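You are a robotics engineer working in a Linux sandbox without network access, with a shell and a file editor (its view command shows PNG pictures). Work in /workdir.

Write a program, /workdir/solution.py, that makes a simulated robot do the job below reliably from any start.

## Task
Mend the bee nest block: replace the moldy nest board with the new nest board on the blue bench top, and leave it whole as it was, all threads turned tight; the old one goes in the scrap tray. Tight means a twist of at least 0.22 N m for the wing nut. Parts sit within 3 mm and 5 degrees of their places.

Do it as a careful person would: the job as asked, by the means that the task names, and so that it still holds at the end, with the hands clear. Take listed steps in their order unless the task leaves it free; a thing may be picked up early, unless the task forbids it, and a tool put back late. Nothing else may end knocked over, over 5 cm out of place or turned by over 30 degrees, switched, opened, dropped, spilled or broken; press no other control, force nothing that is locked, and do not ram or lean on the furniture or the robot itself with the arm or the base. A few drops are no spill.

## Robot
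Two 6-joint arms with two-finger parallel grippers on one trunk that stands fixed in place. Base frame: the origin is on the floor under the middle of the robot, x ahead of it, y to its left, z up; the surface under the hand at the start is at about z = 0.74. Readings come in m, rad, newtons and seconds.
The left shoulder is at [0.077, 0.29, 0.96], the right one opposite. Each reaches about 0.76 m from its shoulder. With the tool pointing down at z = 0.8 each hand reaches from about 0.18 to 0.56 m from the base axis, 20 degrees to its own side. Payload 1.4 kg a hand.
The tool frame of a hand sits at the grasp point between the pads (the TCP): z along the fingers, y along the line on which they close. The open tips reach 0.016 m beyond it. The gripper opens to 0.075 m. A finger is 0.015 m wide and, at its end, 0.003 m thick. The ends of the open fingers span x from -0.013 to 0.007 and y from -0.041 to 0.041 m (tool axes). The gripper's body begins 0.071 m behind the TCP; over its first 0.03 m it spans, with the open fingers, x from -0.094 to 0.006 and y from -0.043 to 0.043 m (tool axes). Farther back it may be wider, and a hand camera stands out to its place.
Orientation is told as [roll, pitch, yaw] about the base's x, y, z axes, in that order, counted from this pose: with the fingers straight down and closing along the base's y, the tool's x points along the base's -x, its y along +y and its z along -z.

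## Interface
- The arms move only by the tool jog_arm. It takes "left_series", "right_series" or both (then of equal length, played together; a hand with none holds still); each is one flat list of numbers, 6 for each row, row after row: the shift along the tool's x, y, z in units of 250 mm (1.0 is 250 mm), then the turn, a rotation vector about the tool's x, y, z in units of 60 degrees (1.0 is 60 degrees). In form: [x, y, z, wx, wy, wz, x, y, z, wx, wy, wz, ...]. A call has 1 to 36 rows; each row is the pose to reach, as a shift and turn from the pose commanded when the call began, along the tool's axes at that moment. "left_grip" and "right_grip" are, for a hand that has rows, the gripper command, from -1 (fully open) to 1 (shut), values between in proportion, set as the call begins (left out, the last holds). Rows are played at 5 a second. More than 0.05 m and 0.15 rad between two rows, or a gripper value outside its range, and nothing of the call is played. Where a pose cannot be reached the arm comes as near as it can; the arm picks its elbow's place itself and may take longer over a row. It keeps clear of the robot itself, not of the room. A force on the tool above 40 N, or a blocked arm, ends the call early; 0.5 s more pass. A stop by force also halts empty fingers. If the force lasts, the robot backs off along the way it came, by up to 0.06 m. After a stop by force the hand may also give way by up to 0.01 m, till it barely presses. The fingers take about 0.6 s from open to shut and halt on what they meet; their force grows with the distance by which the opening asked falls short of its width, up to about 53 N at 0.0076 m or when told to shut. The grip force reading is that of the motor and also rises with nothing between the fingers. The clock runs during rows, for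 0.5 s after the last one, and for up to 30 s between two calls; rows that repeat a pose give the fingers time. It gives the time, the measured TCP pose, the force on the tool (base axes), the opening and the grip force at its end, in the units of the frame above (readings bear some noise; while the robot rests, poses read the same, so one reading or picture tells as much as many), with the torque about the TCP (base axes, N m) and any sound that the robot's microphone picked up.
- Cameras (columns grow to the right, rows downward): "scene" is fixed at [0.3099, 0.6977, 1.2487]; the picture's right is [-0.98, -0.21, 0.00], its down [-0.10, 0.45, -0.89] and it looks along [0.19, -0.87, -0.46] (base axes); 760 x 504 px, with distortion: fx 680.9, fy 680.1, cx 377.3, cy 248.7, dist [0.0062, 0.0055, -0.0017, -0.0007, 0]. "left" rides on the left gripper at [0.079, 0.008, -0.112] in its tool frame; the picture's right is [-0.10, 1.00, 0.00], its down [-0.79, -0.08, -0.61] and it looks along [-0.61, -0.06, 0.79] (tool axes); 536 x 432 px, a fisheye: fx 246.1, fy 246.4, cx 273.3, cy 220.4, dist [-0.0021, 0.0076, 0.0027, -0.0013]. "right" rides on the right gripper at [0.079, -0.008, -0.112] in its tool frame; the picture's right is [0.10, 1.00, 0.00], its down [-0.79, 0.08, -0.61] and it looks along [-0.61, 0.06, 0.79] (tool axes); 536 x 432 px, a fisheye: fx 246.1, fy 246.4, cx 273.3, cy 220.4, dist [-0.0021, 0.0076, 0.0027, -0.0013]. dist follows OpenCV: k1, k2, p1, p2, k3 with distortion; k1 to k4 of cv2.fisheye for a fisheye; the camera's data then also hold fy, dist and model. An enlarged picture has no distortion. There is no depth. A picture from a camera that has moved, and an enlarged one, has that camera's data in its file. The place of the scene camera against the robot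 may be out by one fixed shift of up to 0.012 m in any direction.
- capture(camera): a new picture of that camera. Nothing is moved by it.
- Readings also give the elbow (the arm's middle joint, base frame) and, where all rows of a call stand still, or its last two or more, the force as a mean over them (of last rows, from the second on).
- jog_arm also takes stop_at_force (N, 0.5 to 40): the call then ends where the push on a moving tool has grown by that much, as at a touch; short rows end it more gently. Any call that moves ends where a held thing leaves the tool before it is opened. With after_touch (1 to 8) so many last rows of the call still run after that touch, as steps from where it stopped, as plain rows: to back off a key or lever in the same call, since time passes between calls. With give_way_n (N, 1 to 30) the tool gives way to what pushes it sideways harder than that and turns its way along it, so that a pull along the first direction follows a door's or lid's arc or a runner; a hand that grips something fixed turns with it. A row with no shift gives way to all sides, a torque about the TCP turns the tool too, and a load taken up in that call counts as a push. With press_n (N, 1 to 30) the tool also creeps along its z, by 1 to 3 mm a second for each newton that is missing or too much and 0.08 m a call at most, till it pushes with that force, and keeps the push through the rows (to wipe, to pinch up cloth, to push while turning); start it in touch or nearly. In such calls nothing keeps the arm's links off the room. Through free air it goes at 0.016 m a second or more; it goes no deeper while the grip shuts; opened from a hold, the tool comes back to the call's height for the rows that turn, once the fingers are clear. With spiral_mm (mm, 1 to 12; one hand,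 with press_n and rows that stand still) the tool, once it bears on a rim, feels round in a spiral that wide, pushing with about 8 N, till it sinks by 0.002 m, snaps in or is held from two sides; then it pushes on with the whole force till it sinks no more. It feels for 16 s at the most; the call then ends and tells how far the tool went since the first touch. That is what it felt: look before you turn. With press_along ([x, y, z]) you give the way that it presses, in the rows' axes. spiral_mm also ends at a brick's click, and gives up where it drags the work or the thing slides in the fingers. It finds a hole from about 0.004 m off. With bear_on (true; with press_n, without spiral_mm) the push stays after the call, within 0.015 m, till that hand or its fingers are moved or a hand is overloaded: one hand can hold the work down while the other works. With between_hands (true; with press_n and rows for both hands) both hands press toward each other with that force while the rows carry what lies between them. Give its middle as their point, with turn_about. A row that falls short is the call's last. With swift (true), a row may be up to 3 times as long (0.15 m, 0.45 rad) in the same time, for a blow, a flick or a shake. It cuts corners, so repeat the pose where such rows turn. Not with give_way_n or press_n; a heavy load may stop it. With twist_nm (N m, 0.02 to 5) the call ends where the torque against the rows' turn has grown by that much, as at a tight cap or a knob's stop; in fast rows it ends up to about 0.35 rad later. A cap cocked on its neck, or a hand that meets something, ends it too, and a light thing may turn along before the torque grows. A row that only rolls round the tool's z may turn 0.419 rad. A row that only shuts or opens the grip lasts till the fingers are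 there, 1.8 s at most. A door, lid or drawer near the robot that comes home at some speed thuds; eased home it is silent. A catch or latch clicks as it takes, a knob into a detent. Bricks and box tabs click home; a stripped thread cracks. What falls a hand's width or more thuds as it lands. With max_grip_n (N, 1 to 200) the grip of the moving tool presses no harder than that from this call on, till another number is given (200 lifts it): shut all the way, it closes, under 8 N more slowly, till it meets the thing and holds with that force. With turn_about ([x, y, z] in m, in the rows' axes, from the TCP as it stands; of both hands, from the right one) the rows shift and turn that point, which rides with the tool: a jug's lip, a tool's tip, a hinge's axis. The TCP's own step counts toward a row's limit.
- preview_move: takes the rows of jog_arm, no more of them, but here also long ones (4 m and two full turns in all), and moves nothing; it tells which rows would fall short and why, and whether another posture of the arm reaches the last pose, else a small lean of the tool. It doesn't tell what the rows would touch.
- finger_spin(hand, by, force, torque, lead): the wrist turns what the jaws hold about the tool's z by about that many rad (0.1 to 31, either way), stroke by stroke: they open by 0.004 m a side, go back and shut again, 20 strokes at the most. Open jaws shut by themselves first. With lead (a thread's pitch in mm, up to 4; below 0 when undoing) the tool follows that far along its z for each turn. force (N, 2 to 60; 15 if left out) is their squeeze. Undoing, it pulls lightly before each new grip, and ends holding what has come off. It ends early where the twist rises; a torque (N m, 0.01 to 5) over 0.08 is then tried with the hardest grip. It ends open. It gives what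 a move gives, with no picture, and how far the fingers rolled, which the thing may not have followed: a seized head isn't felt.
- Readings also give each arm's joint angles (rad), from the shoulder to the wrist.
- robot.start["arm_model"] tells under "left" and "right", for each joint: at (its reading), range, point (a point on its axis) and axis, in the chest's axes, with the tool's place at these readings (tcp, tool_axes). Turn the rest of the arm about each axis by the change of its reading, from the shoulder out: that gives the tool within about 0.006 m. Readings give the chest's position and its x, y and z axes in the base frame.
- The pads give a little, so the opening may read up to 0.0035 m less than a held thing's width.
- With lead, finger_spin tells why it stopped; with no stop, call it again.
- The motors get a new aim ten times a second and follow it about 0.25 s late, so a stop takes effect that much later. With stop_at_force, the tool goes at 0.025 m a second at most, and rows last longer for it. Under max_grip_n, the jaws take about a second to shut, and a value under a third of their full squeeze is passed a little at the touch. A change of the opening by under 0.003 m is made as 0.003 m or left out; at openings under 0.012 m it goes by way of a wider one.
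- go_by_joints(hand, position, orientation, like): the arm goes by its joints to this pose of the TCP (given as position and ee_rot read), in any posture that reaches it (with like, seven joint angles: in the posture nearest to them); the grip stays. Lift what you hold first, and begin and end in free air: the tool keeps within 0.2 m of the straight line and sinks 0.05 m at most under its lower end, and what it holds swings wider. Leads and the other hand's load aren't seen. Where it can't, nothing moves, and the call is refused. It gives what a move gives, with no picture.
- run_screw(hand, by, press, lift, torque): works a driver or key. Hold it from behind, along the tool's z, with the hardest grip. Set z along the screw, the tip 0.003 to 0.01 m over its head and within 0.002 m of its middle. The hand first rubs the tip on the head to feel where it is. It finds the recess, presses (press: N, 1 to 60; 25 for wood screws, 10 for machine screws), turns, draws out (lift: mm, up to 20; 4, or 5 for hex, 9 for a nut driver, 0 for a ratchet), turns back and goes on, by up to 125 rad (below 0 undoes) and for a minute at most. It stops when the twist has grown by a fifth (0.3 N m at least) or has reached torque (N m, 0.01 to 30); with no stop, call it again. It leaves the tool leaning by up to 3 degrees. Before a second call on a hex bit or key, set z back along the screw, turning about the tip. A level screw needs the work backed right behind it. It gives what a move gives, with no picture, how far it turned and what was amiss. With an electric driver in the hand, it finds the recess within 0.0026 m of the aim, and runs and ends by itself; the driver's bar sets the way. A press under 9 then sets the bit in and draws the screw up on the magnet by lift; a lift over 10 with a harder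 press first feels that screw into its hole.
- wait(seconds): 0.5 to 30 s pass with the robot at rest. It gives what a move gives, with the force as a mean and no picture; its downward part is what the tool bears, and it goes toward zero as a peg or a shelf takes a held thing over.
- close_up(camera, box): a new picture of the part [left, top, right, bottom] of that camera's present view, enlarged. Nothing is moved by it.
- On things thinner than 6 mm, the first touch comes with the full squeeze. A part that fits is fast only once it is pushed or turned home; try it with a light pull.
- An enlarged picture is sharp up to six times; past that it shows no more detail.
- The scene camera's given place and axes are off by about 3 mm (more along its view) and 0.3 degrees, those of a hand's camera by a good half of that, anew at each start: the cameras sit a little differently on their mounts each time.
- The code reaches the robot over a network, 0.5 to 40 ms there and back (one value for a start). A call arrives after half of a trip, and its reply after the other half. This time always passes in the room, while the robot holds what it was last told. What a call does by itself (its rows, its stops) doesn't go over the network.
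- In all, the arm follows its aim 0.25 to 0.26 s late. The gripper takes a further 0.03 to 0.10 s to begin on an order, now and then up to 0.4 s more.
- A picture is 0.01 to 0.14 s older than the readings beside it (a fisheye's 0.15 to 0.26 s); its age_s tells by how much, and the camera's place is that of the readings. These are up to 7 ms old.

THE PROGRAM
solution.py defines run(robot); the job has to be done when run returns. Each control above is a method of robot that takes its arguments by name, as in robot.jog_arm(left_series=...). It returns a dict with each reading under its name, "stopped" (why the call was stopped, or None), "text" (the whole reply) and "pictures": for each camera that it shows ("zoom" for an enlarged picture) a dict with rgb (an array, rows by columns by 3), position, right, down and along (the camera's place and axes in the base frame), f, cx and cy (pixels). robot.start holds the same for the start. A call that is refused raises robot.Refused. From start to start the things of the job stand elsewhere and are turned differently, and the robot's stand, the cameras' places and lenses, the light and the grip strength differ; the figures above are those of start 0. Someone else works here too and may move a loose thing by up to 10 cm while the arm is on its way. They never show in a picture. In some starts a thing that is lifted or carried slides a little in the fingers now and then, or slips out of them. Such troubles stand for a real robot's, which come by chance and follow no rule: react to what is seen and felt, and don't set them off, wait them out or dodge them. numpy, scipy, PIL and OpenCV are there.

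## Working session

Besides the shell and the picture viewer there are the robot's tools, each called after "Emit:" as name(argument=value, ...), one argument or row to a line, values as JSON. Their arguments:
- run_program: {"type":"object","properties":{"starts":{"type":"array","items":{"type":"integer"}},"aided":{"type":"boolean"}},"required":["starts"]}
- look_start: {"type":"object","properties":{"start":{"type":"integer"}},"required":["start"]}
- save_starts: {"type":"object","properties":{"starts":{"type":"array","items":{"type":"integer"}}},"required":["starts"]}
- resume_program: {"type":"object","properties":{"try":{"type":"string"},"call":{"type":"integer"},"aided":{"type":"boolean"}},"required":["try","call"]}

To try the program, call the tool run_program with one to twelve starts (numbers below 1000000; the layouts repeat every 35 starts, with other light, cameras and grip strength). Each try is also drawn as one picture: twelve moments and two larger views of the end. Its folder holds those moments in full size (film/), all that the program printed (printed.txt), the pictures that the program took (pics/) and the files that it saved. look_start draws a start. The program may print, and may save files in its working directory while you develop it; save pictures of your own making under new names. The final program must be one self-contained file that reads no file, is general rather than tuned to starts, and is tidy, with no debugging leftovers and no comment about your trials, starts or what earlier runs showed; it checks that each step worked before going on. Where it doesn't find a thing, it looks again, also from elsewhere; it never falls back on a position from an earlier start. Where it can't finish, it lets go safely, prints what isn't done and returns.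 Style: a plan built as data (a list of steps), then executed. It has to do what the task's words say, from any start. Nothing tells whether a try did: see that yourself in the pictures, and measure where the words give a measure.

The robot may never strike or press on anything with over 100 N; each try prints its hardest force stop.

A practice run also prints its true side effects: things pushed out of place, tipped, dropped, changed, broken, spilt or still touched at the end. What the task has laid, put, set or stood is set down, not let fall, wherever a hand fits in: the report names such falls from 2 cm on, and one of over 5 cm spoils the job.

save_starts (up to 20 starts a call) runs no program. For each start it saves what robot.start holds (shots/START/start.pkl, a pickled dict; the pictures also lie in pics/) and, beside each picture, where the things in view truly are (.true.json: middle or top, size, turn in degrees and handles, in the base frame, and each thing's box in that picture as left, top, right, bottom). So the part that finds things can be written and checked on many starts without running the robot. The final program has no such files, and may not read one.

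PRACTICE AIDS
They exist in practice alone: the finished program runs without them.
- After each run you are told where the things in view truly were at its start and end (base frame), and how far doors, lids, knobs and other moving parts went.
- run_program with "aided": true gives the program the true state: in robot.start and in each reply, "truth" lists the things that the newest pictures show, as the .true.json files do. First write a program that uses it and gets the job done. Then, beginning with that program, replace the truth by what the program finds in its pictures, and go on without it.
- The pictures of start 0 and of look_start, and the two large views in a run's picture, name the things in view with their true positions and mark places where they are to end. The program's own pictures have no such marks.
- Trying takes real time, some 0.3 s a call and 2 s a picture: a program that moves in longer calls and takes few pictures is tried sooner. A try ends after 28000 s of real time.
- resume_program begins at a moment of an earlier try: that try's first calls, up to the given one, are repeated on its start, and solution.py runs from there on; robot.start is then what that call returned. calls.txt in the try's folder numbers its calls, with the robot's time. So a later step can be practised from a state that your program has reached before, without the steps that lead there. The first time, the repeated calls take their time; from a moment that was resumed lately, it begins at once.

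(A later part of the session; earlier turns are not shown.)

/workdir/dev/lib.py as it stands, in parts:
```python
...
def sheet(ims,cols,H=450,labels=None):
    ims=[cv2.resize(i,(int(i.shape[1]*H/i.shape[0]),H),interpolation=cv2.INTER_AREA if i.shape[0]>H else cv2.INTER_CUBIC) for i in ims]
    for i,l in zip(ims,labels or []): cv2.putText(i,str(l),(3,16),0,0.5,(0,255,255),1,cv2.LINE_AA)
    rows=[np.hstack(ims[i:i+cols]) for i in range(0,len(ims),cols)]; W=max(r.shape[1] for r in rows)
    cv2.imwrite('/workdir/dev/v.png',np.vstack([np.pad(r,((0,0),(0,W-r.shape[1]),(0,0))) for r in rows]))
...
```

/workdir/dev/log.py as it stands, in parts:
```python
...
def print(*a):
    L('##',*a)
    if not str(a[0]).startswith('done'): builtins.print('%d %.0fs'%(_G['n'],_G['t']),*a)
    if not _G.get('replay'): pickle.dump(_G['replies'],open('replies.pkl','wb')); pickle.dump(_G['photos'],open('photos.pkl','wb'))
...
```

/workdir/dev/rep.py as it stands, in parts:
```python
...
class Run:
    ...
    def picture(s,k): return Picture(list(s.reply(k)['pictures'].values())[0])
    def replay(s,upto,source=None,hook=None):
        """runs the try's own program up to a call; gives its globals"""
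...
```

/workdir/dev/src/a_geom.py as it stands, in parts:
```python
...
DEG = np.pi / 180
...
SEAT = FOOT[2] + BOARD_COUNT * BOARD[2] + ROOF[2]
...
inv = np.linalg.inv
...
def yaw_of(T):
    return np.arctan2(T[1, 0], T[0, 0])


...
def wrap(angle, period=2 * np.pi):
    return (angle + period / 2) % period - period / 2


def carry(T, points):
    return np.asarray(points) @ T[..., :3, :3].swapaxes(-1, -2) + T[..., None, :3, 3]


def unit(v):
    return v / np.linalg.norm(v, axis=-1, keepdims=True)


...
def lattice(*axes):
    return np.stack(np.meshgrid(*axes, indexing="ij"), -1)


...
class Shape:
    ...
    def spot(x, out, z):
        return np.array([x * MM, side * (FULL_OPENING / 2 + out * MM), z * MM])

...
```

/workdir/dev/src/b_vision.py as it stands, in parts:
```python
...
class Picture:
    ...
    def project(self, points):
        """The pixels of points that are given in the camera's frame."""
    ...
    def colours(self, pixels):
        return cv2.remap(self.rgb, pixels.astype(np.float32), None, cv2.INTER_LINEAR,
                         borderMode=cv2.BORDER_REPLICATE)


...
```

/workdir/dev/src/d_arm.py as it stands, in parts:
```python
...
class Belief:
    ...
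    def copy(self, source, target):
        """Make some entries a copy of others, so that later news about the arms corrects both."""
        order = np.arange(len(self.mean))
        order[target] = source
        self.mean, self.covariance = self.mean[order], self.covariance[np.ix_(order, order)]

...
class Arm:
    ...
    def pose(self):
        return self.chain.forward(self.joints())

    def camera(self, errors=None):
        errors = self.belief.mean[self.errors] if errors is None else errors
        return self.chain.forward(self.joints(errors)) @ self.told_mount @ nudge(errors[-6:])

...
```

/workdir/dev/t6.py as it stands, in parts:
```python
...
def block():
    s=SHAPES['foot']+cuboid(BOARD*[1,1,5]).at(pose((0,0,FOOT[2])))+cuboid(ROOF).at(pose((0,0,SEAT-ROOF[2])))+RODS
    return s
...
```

View /workdir/dev/v.png

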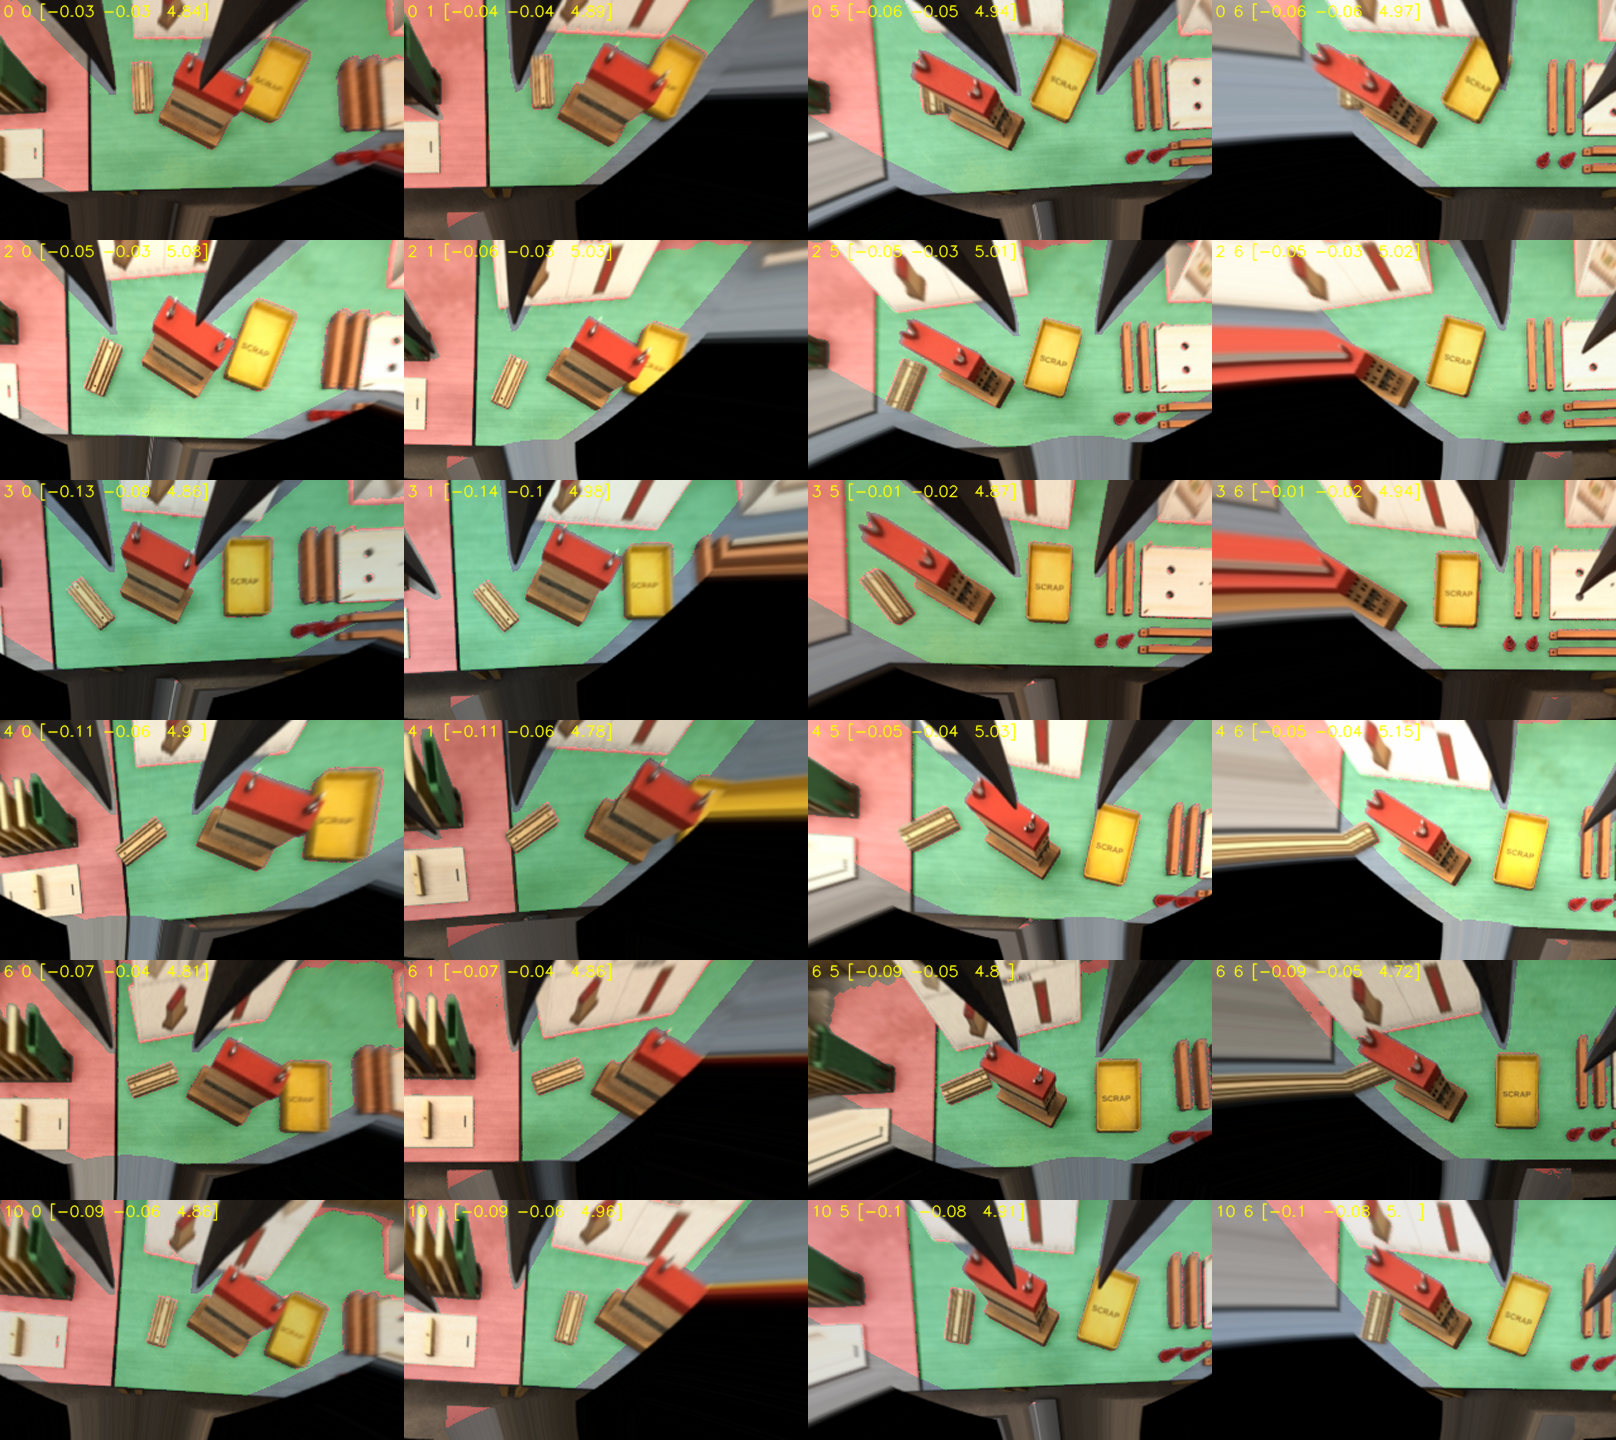

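```bash
cd /workdir/runs; awk '$1>=137 && $1<=175' 015_start5/log.txt | cut -c1-190 | grep -v '   fit\|learn'; echo; awk '$1>=269 && $1<=279' 015_start1/log.txt | cut -c1-190| grep -v '   fit\|learn'
```

```text
 137  235.4   travel l (456.6 51.6 909.3 | 153.9 t173.6) err [ 2.4  0.1  1.4 -7.2 -5.   1.5]
 139  235.4   nut rise 1.06 yaw 154 TRUE d[ 5.1 -6.1 -1.6] yaw -2 tilt 0
 140  238.4     line l go [ -3.1  -0.7 -34.6] err [ 0.7  0.1  1.3 -1.7 -5.2 -0.2]
 141  238.4   nut rise 0.89 yaw 154 TRUE d[ 5.6 -5.9 -1.4] yaw -2 tilt 0
 142  239.9     line l go [-1.1 -0.5 -1. ] err [-0.1  0.4 -1.  -0.3  0.7 -0.5]
 143  241.2     grip 9 -> 12.2 F 19.1 moved [-0.  -0.1  0.1  0.3 -0.4 -0.3]
 144  243.9   turn 6 -> 90 push 0.0 T -0.07 w 12.0 err [ 0.7 -0.  -0.6  4.5 -3.2 -0. ] 
 145  245.3     grip 75 -> 74.9 F 0.2 moved [-0.8  0.7  0.2  1.9  3.8  0.7]
 147  248.8   nut rise 0.90 yaw -141 TRUE d[ 5.5 -6.3 -1.4] yaw -1 tilt 0
 148  250.3     line l go [-1.8  1.6  0. ] err [ 0.1 -0.7  1.   0.3  1.1 -0.6]
 149  251.6     grip 9 -> 12.0 F 22.1 moved [-0.7  0.7 -1.3  2.2  2.9  0.3]
 150  255.9   turn -90 -> 90 push 0.0 T -0.07 w 12.0 err [ 0.9  0.1 -0.6  4.4 -4.5 -0. ] 
 151  257.2     grip 75 -> 74.6 F 0.1 moved [-0.2  0.1 -0.4 -0.1  1.   0.3]
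 153  260.8   nut rise 1.16 yaw 40 TRUE d[ 5.5 -6.3 -0.7] yaw -1 tilt 0
 154  262.2     grip 9 -> 12.0 F 21.9 moved [-0.6  0.3 -0.7  2.   2.  -1.1]
 155  266.6   turn -90 -> 89 push 0.0 T -0.05 w 12.0 err [ 0.8 -0.3 -0.4  0.8 -1.6 -0. ] 
 156  267.9     grip 75 -> 74.9 F 0.1 moved [-0.5  0.6 -0.4  1.1  1.7  0.5]
 158  271.4   nut rise 1.71 yaw -140 TRUE d[ 5.4 -6.4 -1.2] yaw -2 tilt 0
 159  272.9     line l go [ 1.2 -0.5  0.7] err [ 1.  -0.9  0.9 -2.8 -4.8 -0.2]
 160  274.2     line l go [-1.   0.9 -0.9] err [-2.5  1.1 -2.6  5.9  8.  -0.8]
 161  275.5     line l go [ 2.5 -1.1  2.6] err [ 1.1 -0.9  2.1 -2.7 -4.5 -0.1]
 162  276.9     grip 9 -> 11.7 F 21.6 moved [-0.3  0.2 -0.   0.9  1.3  0.1]
 163  277.9 STOP stopped in row 4 (left hand): the held thing left the tool; the commanded pose is now the measured one
 163  277.9 ## trying to take off wing nut 2: the left arm stopped short: stopped in row 4 (left hand): the held thing left the tool; the commanded pose is now the measured one
 165  280.0     grip 75 -> 74.9 F 0.0 moved [ 1.  -0.6  0.4 -2.8 -3.7  1.7]
 166  282.1     line l go [ 0.   0.  40.4] err [ 1.  -0.8 -0.  -4.7 -6.7 -0.2]
 167  283.8   travel l (455.0 52.8 910.4 | 57.7 t174.0) err [ 0.8  0.4  0.8 -0.8 -0.2 -0.9]
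 169  283.8   nut rise 2.26 yaw 57 TRUE d[ 3.7 -6.  -1.8] yaw -1 tilt 0
 170  286.7     line l go [  1.   -1.2 -35. ] err [-0.5  0.2  0.7 -0.5 -0.5 -1.3]
 171  286.7   nut rise 1.51 yaw 58 TRUE d[ 4.2 -5.9 -1. ] yaw -2 tilt 0
 172  288.1     line l go [-0.3 -0.1 -1.3] err [-1.2  0.9 -2.5  2.5  3.4 -0.5]
 173  289.4     line l go [ 1.2 -0.9  2.5] err [ 0.3 -0.3 -0.8  1.1  1.5 -1.2]
 174  290.8     grip 9 -> 12.0 F 22.3 moved [-0.4  0.4  1.   1.5  2.  -0.1]
 175  295.1   turn -90 -> 89 push 0.0 T -0.04 w 12.0 err [ 0.6 -0.8  0.3 -2.5  4.3 -0. ] 

 269  466.8   travel l (370.7 69.5 901.9 | -115.0 t172.1) err [-0.5  0.1 -2.9  0.8  6.  -0.7]
 271  469.3     line l go [  0.6   0.6 -53.7] err [ 0.8 -1.   1.7 -0.   1.2 -0.9]
 273  471.4     line l go [ -0.1   0.5 -22.9] err [ 1.4 -0.6  2.2 -0.5 -5.6  2.5]
 275  473.1     line l go [-1.3  0.4 -1.8] err [ 0.6 -0.1 -0.3 -0.9 -4.1 -0.9]
 276  474.4     grip 0 -> 57.1 F 55.7 moved [-0.1  0.   0.1  0.1  0.1 -0.1]
 277  475.8 STOP stopped in row 5 (left hand): the held thing left the tool; the commanded pose is now the measured one
 277  475.8 ## trying to lay nest board 4 aside: the left arm stopped short: stopped in row 5 (left hand): the held thing left the tool; the commanded pose is now the measured one
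 279  477.9     grip 75 -> 74.9 F 0.1 moved [ 0.1  0.  -0.2  0.3  0.   0. ]
```

```bash
cd /workdir/dev; cat > r3.py <<'EOF'
from rep import *
ims=[];labs=[]
for name,ks in [('015_start0',[326,337]),('015_start4',[299,307,360]),('015_start1',[282,293,566])]:
    r=Run(name); P={p['k']:p for p in pickle.load(open(r.dir+'/photos.pkl','rb'))}
    for k in ks:
        p=r.picture(k); cam=P[k]['camera']
        G=lattice(np.arange(.2,.62,.001),np.arange(-.3,.3,.001),[.748])[:,:,0]
        rgb=p.colours(p.project(carry(inv(cam),G))).clip(0,255).astype('u1')[...,::-1].copy()
        ims.append(rgb[::-1,::-1].copy()); labs.append(f'{name} {k}')
sheet(ims,3,380,labs)
EOF
python3 r3.py
```

```text
(no output)
```

View /workdir/dev/v.png

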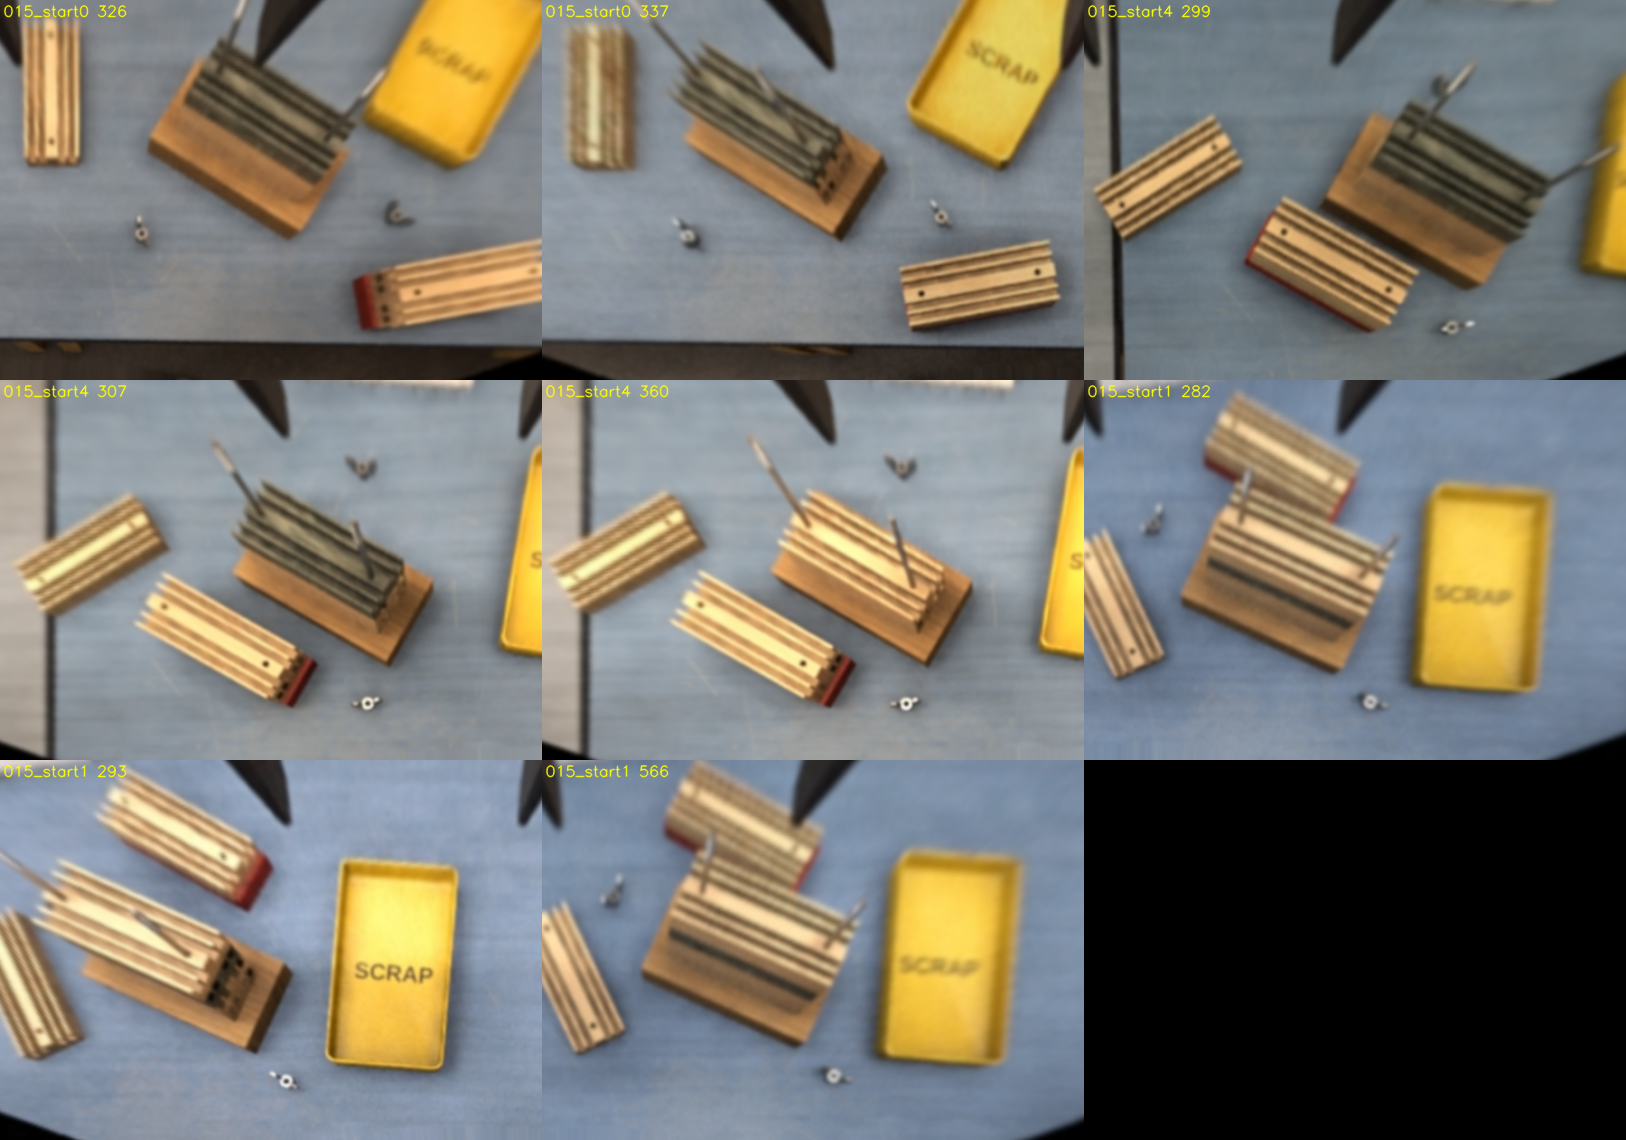

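```bash
cd /workdir/dev; cat > r4.py <<'EOF'
from rep import *
name=sys.argv[1]; r=Run(name); out=[]
def hook(G):
    g=G['_G']
    def h(s,arm,thing,T,spread,b,res):
        if thing.kind=='nut' and res is not None and thing.base is s.block:
            tr=[t for t in g['truth'] if 'wing nut' in t['name'] and 'centre' in t]; c=thing.pose()[:3,3]
            t=min(tr,key=lambda t:np.linalg.norm(t['centre']-c)) if tr else None
            out.append(dict(n=g['n'],nut=thing.name,eye=inv(s.block.pose())@arm.camera(),fit=res.pose,q=res.quality,x=thing.seat[0,3],true=t and t['centre'][2],cov=res.covariance,pred=thing.offset))
    g['hook']=h
r.replay(10**6,hook=hook); pickle.dump(out,open(f'/tmp/nuts_{name}.pkl','wb'))
EOF
(for s in 0 4; do OMP_NUM_THREADS=1 python3 r4.py 015_start$s; done & for s in 5 1; do OMP_NUM_THREADS=1 python3 r4.py 015_start$s; done; wait) >/dev/null 2>&1
cat > r5.py <<'EOF'
from lib import *
for s in (0,1,4,5):
    O=pickle.load(open(f'/tmp/nuts_015_start{s}.pkl','rb')); rows=[]
    for o in O:
        F=o['eye']@o['fit']; eye=o['eye'][:3,3]; spot=carry(F,[(0,0,.012)])[0]; ray=spot-eye
        k=((np.array([o['x'],0])-eye[:2])@ray[:2])/(ray[:2]@ray[:2]); h=(eye+k*ray)[2]-.012-SEAT
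        side=np.cross(unit(ray[:2]),spot[:2]-[o['x'],0]); rel=wrap(yaw_of(F)-np.arctan2(ray[1],ray[0]),np.pi)
        tr=o['true']-.8625 if o['true'] else np.nan
        rows.append([o['n'],tr*1e3,(F[2,3]-SEAT-tr)*1e3,(h-tr)*1e3,(k-1)*1e3,side*1e3,o['q']*100,rel/DEG,np.linalg.norm(ray)*1e3])
    rows=np.array(rows); print(s,len(rows),'raw',rows[:,2].mean().round(2),rows[:,2].std().round(2),'ray',rows[:,3].mean().round(2),rows[:,3].std().round(2),'k',rows[:,4].mean().round(1),rows[:,4].std().round(1),'side',rows[:,5].mean().round(2),rows[:,5].std().round(2))
    if s==5: np.set_printoptions(precision=1); print(rows[:36])
EOF
python3 r5.py
```

```text
0 28 raw 1.0 0.41 ray -0.14 0.64 k 10.5 3.1 side 0.14 0.17
1 29 raw 1.17 0.33 ray 0.17 0.28 k 9.3 1.4 side -0.07 0.19
4 62 raw 0.95 0.33 ray 0.13 0.35 k 7.3 3.4 side 0.29 0.26
5 65 raw 1.01 0.39 ray -0.11 0.53 k 9.8 2.6 side -0.07 0.34
[[ 43.   -0.5   1.8   0.7   7.4   0.   64.6   3.4 175.5]
 [ 45.   -0.5   1.5   0.3  10.9   0.   65.2   4.2 144.7]
 [ 51.   -0.5   1.4   0.5   8.3  -0.   63.  -16.1 145.1]
 [ 59.    0.5   0.8  -0.1   7.9  -0.1  71.9 -12.2 144.2]
 [ 67.    0.5   1.3   0.5   7.    0.   68.1 -14.6 145.6]
 [ 72.    1.5   0.8  -0.    7.    0.   72.  -13.2 145.9]
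 [ 77.    1.5   1.4   0.6   7.2   0.1  71.3 -13.  146. ]
 [ 83.    2.5   0.7  -0.    6.7   0.   71.8 -13.9 146.6]
 [ 88.    2.5   1.4   0.5   7.7   0.   66.6 -15.6 146.2]
 [ 96.    3.5   0.9   0.    7.2   0.1  72.9 -15.6 146.4]
 [101.    3.5   1.5   0.5   8.2   0.   69.5 -14.8 146.5]
 [106.    4.5   0.9   0.    8.   -0.   68.9 -14.  144.5]
 [114.    4.5   1.2   0.5   6.6  -0.1  65.1 -13.9 145.6]
 [120.    5.5   0.8  -0.    7.5   0.   68.9 -13.8 146.9]
 [139.   -0.5   1.6   0.5   7.3   0.2  66.8   5.5 173.1]
 [141.   -0.5   1.4   0.5   8.2   0.2  65.9   4.7 146.5]
 [147.   -0.5   1.4   0.3   9.4   0.1  62.1 -13.  145.9]
 [153.    0.5   0.7  -0.3   8.4   0.1  58.7 -13.7 146.2]
 [158.    0.5   1.2   0.3   8.2   0.1  59.9 -14.3 145.5]
 [169.    0.5   1.8   0.3   9.7  -0.2  71.9   3.  174.7]
 [171.    0.5   1.    0.4   5.   -0.3  61.2   4.4 147.5]
 [178.    1.5   0.6  -0.2   7.3  -0.2  65.8   1.3 146.1]
 [184.    1.5   1.    0.2   7.4  -0.2  60.1  -9.2 146.2]
 [189.    2.5   0.6  -0.4   8.3   0.1  62.  -10.9 146.7]
 [195.    2.5   1.1   0.3   7.9   0.5  60.6 -13.6 146.8]
 [200.    3.5   0.6  -0.4   8.    0.5  58.6 -14.1 146.1]
 [206.    3.5   1.4   0.1  10.8   0.2  60.2 -14.1 146.7]
 [212.    4.5   0.7  -0.4   9.8   0.2  59.1 -14.3 146.7]
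 [217.    4.5   1.2   0.2   9.3   0.1  60.2 -14.4 146.2]
 [222.    5.5   0.7  -0.2   8.5   0.1  60.6 -15.5 145.4]
 [548.    5.5   0.2  -1.2  12.8   0.7  62.7   6.3 146.3]
 [554.    4.5   0.8  -0.7  13.    0.8  66.4  10.2 146.1]
 [562.    4.5   0.6  -1.2  15.7   0.8  69.1  17.7 146.6]
 [567.    3.5   0.8  -0.8  13.6   0.2  70.5  20.3 146. ]
 [572.    3.5   0.4  -1.1  13.1   0.1  67.5  21.2 146.4]
 [577.    2.5   0.7  -0.6  11.2  -0.   65.7  22.9 146.4]]/workdir/dev/r5.py:7: DeprecationWarning: Arrays of 2-dimensional vectors are deprecated. Use arrays of 3-dimensional vectors instead. (deprecated in NumPy 2.0)
  side=np.cross(unit(ray[:2]),spot[:2]-[o['x'],0]); rel=wrap(yaw_of(F)-np.arctan2(ray[1],ray[0]),np.pi)
```

```bash
cd /workdir/runs; awk '$1>=484 && $1<=552' 015_start5/log.txt | cut -c1-170 | grep -v '   fit\|learn' | head -90
```

```text
 484  752.6 ## done: put the roof on the block
 485  755.8   travel l (396.7 200.8 800.1 | -140.0 t173.9) err [-0.6  0.   0.2 -2.  -3.   1.7]
 487  757.7     line l go [  1.5  -0.3 -18.1] err [-0.8  0.4 -0.   1.   3.4  1.4]
 489  759.8     line l go [  0.8  -0.2 -22. ] err [ 0.4 -0.1  0.1  0.8  2.9  2. ]
 491  761.2     grip 0 -> 11.7 F 58.1 moved [-0.5  0.1 -0.2  0.3  1.1  0.2]
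 492  763.4     line l go [ 0.  0. 35.] err [ 0.   0.  -0.5  0.1  0.5  0.1]
 493  763.4   held wing nut 1 moved [ -0.1  -0.1   0.2  -3.  -12.5   2.5] w 11.7 (398.7 201.2 774.7 | 40.1 t0.7) TRUE d[ 8.4 -6.1  0.8] yaw -1 tilt 0
 494  766.9   travel l (507.7 153.2 907.1 | -108.2 t174.8) err [-0.3  0.2  0.3 -0.1  0.1 -1.1]
 495  766.9   held wing nut 1 moved [ 0.   0.  -0.1  1.4 -0.2  0.3] w 11.7 (507.9 153.7 887.2 | 71.8 t0.1) TRUE d[ 6.1 -7.7  0.3] yaw -1 tilt 1
 497  768.8     line l go [ -0.1   0.4 -13.8] err [ 0.6 -0.6 -1.4 -0.6 -0.3 -0.1]
 499  771.1   line_up calls 2 drop 5.9 aim [0. 0. 0.] landing (58.0 0.2 128.5 | 6.5 t0.6)
 500  771.1   held wing nut 1 moved [ 0.2 -0.  -0.2 -0.1 -1.   1.1] w 11.7 (509.8 153.7 874.2 | 71.3 t0.2) TRUE d[ 4.2 -7.6 -0.7] yaw -1 tilt 1
 501  771.1   line_up calls 0 drop 5.6 aim [0. 0. 0.] landing (58.1 0.3 128.5 | 6.6 t0.6)
 502  772.9     dip 8.6 went [-0.9 -0.  -5.5  0.9  9.3  0. ]
 503  774.4     dip 3.5 went [-0.2  0.1 -1.   0.8  2.7  0.2]
 504  775.9     dip 3.5 went [-0.2 -0.  -1.1  0.1  2.5  0.1]
 505  777.5     dip -7.1 went [  1.5  -0.3   8.2  -4.4 -18.2   0. ]
 505  777.5   line_up calls 0 drop 6.1 aim [0. 0. 0.] landing (57.8 0.1 128.5 | 6.6 t0.4)
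 506  777.5   held wing nut 1 moved [-0.2  0.1  0.2  1.8  1.  -0.3] w 11.7 (509.7 153.2 874.8 | 71.3 t0.2) TRUE d[ 5.3 -7.2 -0.3] yaw -1 tilt 1
 511  782.2   line_up calls 4 drop 6.9 aim [0. 0. 0.] landing (57.9 0.4 128.5 | 6.0 t0.6)
 512  783.7     dip 9.9 went [-1.1 -0.1 -6.6  1.1 12.8 -0. ]
 513  785.3     dip 3.5 went [ 0.  -0.  -0.9  0.4  1.6  0. ]
 514  786.8     dip 3.5 went [-0.1  0.  -1.   0.5  2.1  0. ]
 515  788.3     dip -6.5 went [  1.7  -0.4   8.1  -5.5 -21.5   0. ]
 516  789.5   line_up calls 1 drop 6.1 aim [0. 0. 0.] landing (57.7 0.1 128.5 | 5.7 t0.3)
 517  789.5   held wing nut 1 moved [ 0.1 -0.  -0.2 -0.3 -1.   0.4] w 11.7 (509.9 153.7 874.4 | 70.4 t0.6) TRUE d[ 5.2 -7.7  0.1] yaw -0 tilt 1
 518  789.5   line_up calls 0 drop 6.5 aim [0. 0. 0.] landing (57.9 0.1 128.5 | 5.7 t0.2)
 519  791.2     dip 9.5 went [-1.   0.2 -5.6  2.5 10.1  0. ]
 520  792.7     dip 3.5 went [ 0.2 -0.  -0.6  0.3  1.2  0.1]
 521  794.3     dip 3.5 went [-0.2  0.1 -1.   0.7  2.2  0.1]
 522  795.8     dip -5.8 went [-0.1  0.   2.7 -0.6 -2.2 -0. ]
 523  797.1     line l go [1.2 0.8 2.6] err [ 0.2 -0.  -2.1  3.1  2.9 -3. ]
 524  798.5     line l go [-0.2  0.   2.1] err [-0.9  0.4 -2.1  3.1  4.1  0.2]
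 525  799.8     line l go [ 0.9 -0.4  2.1] err [ 0.2  0.1  2.3  1.2 -2.5  0.2]
 525  799.8   line_up calls 3 drop 6.8 aim [1. 0. 0.] landing (59.1 0.3 128.5 | 5.7 t0.2)
 526  799.8   held wing nut 1 moved [-0.1  0.   0.1  0.4  1.1 -0.7] w 11.7 (510.5 154.6 875.4 | 70.4 t0.7) TRUE d[ 4.6 -7.6 -0.9] yaw -0 tilt 1
 527  799.8   line_up calls 0 drop 7.3 aim [1. 0. 0.] landing (58.8 0.2 128.5 | 5.7 t0.2)
 528  801.6     dip 10.3 went [ 0.1 -0.  -6.6  2.8 10.6  0. ]
 529  803.1     dip 3.5 went [ 0.6 -0.2  0.  -0.1  0.4 -0. ]
 530  804.6     dip 3.5 went [ 0.2 -0.  -0.2  0.3  1.   0. ]
 531  806.2     dip -4.5 went [ 0.3 -0.   1.9 -0.6 -3.2  0. ]
 532  807.5     line l go [-2.1 -1.4  2.1] err [ 1.4  0.2 -0.5  0.5 -0.   4.4]
 536  812.2     line l go [ 0.4 -0.1 -5. ] err [-0.   0.3 -0.1 -1.5 -2.1  1.9]
 536  812.2   line_up calls 5 drop 4.4 aim [-1.  0.  0.] landing (57.3 0.0 128.5 | 5.8 t0.2)
 537  812.2   held wing nut 1 moved [ 0.1 -0.  -0.1  0.2 -0.8  0.3] w 11.7 (509.8 153.1 872.8 | 70.5 t0.7) TRUE d[ 4.4 -7.2 -1.3] yaw -1 tilt 1
 539  813.6   line_up calls 1 drop 3.9 aim [-1.  0.  0.] landing (57.0 -0.1 128.5 | 6.0 t0.3)
 540  815.1     dip 6.9 went [-0.6  0.2 -3.6  2.4  7.5 -0.1]
 541  816.7     dip 3.5 went [-0.7  0.2 -2.9  1.8  6.5  0. ]
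 542  818.2     dip 3.5 went [-0.2  0.1 -3.1  1.7  6.4  0. ]
 543  820.1     line l go [ 1.2  0.6 -6.8] err [-1.2 -0.3  3.2  0.2  2.4 -0.1]
 544  821.5     grip 9 -> 12.0 F 19.1 moved [-0.5  0.  -0.3 -0.3  0.8  0. ]
 545  825.8   turn 89 -> -90 push -2.5 T 0.03 w 12.0 err [-1.4 -0.5  0.3  1.6  7.2 -0. ] 
 546  827.1     grip 75 -> 74.6 F 0.0 moved [-1.1  0.5 -0.9  2.1  3.8 -0. ]
 548  830.6   nut rise 5.74 yaw -106 TRUE d[ 3.6 -7.9 -0.2] yaw -1 tilt 0
 549  832.1     line l go [1.1 0.9 0.8] err [ 0.3  0.6  0.8 -0.9 -2.3  0.2]
 550  833.4     grip 9 -> 12.0 F 22.2 moved [ 0.   0.1 -0.1  0.2  0.1 -0. ]
 551  837.8   turn 90 -> -90 push -2.5 T 0.04 w 12.0 err [-1.3 -2.2  0.1 -3.2  4.2 -0. ] 
 552  839.1     grip 75 -> 74.9 F 0.1 moved [-1.4  0.4 -0.6  0.7  3.4 -4.2]
```

```bash
cd /workdir/runs; for s in 0 1 2 3 4 5 6 7 8 9 10 11; do echo -n "$s: "; awk '/ fit /{printf "%s%s:%s ", ($0~/block/?"F":"B"), ($0~/ l q/?"l":"r"), gensub(/.* q ([0-9.]+).*/,"\\1",1)} /REJECTED/{printf "REJ "} /learn/{printf "(%s) ", $5}' 016_start$s/log.txt; echo; done | cut -c1-420; grep -h TRUE 016_start4/log.txt | cut -c1-140
```

```text
0: Fl:0.73 (1) Bl:0.89 (4) Fl:0.70 (14) Fl:0.75 (13) Fl:0.72 (1) Fl:0.74 (9) Fr:0.74 (6) Fr:0.77 (7) Fr:0.71 (3) Fr:0.80 (1) Fr:0.54 (2) 
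1: Fl:0.64 (0) Bl:0.74 (11) Fl:0.64 (15) Fl:0.67 (12) Fl:0.67 (1) Fl:0.68 (13) Fr:0.24 Fr:0.16 Fr:0.79 (4) Fr:0.74 (21) Fr:0.71 (1) Fr:0.17 Fr:0.09 Fr:0.13 
2: Fl:0.73 (4) Bl:0.87 (3) Fl:0.74 (20) Fl:0.77 (16) Fl:0.74 (1) Fl:0.79 (13) Fr:0.78 (2) Fr:0.14 Fr:0.09 Fr:0.12 Fr:0.74 (3) Fr:0.73 (6) Fr:0.17 Fr:0.21 Fr:0.11 
3: Fl:0.69 (0) Bl:0.91 (6) Fl:0.76 (19) Fl:0.74 (10) Fl:0.74 (2) Fl:0.67 (7) Fr:0.75 (1) Fr:0.18 Fr:0.09 Fr:0.10 Fr:0.11 Fr:0.18 Fr:0.11 Fr:0.81 (3) Fr:0.19 Fr:0.11 Fr:0.26 Fr:0.14 
4: Fl:0.35 (7) Bl:0.76 REJ (387) Bl:0.24 Bl:0.08 Fl:0.67 REJ (169) Fr:  14   10.3    fit the block l none FAILED Fr:  15   10.3    fit the block l none FAILED Fl:0.18 Bl:0.85 REJ (86) Br:  18   10.3    fit the new nest board l none FAILED Bl:0.30 Br:  20   10.3    fit the new nest board l none FAILED Fl:0.75 REJ (135) Fl:0.16 Fl:0.15 Fl:0.13 Br:  26   15.4    fit the new nest board l none FAILED Bl:0.90 REJ (46) Bl:0
5: Fl:0.11 Fl:0.10 Fl:0.13 Bl:0.82 (4) Fl:0.79 (12) Fl:0.67 (31) Fl:0.77 (2) Fl:0.70 (15) Fr:0.68 (8) Fr:0.39 REJ (337) Fr:0.65 (1) Fr:0.70 (8) Fr:0.13 Fr:0.08 
6: Fl:0.68 (1) Bl:0.73 (3) Fl:0.65 (11) Fl:0.71 (15) Fl:0.63 (2) Fl:0.11 Fl:0.12 Fl:0.12 Fl:0.13 Fr:0.77 (2) Fr:0.77 (6) Fr:0.76 (7) Fr:0.75 (1) Fr:0.77 (6) 
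7: Fl:0.63 (2) Bl:0.82 (4) Fl:0.65 (17) Fl:0.69 (7) Fl:0.63 (2) Fl:0.10 Fl:0.12 Fl:0.14 Fr:0.76 (9) Fr:0.79 (24) Fr:0.74 (15) Fr:0.77 (2) Fr:0.65 (3) 
8: Fl:0.72 (2) Bl:0.87 (3) Fl:0.63 (12) Fl:0.76 (12) Fl:0.64 (3) Fl:0.59 (9) Fr:0.81 (4) Fr:0.76 (11) Fr:0.80 (15) Fr:0.81 (2) Fr:0.75 (7) 
9: Fl:0.72 (0) Bl:0.53 (23) Fl:0.69 (4) Fl:0.67 (3) Fl:0.69 (1) Fl:0.66 (6) Fr:0.72 (1) Fr:0.73 (4) Fr:0.60 (3) Fr:0.72 (1) Fr:0.17 Fr:0.31 Fr:0.07 Fr:0.07 
10: Fl:0.72 (4) Bl:0.84 (4) Fl:0.14 Fl:0.71 (6) Fl:0.62 (16) Fl:0.08 Fl:0.21 Fl:0.08 Fl:0.17 Fr:0.12 Fr:0.69 (3) Fr:0.74 (10) Fr:0.69 (9) Fr:0.73 (3) Fr:0.70 (8) 
11: Fl:0.76 (2) Bl:0.75 (4) Fl:0.68 (21) Fl:0.80 (26) Fl:0.71 (5) Fl:0.12 Fl:0.79 (16) Fr:0.73 (1) Fr:0.76 (4) Fr:0.74 (3) Fr:0.76 (1) Fr:0.25 Fr:0.14 Fr:0.10 Fr:0.18 
   7    6.4    learn s 7 (467.5 -77.1 740.0 | 64.1 t0.0) TRUE d[-62.5  12.1  -0.5] yaw -4 tilt 0 
   8    6.4    learn s 387 (472.0 196.0 740.0 | 130.0 t0.0) TRUE d[-36.   10.   -0.5] yaw -9 tilt 0 REJECTED
  17   10.3    learn s 86 (480.0 236.0 740.0 | 125.0 t0.0) TRUE d[-44.  -30.   -0.5] yaw -4 tilt 0 REJECTED
  23   15.4    learn s 135 (424.0 -76.0 740.0 | 65.0 t0.0) TRUE d[-19.   11.   -0.5] yaw -5 tilt 0 REJECTED
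  27   15.4    learn s 46 (444.0 188.0 740.0 | 130.0 t0.0) TRUE d[-8.  18.  -0.5] yaw -9 tilt 0 REJECTED
  52   33.0    learn s 2 (401.8 -71.6 740.0 | 57.6 t0.0) TRUE d[ 3.2  6.6 -0.5] yaw 2 tilt 0 
  53   33.0    learn s 1 (442.6 197.1 740.0 | 118.5 t0.0) TRUE d[-6.6  8.9 -0.5] yaw 3 tilt 0 
  59   40.2    learn s 16 (396.8 -70.5 740.0 | 59.7 t0.0) TRUE d[ 8.2  5.5 -0.5] yaw 0 tilt 0 
  62   43.4    learn s 2 (396.7 -70.1 740.0 | 59.9 t0.0) TRUE d[ 8.3  5.1 -0.5] yaw 0 tilt 0 
  65   46.5    learn s 10 (396.2 -69.9 740.0 | 59.8 t0.0) TRUE d[ 8.8  4.9 -0.5] yaw 0 tilt 0 
```

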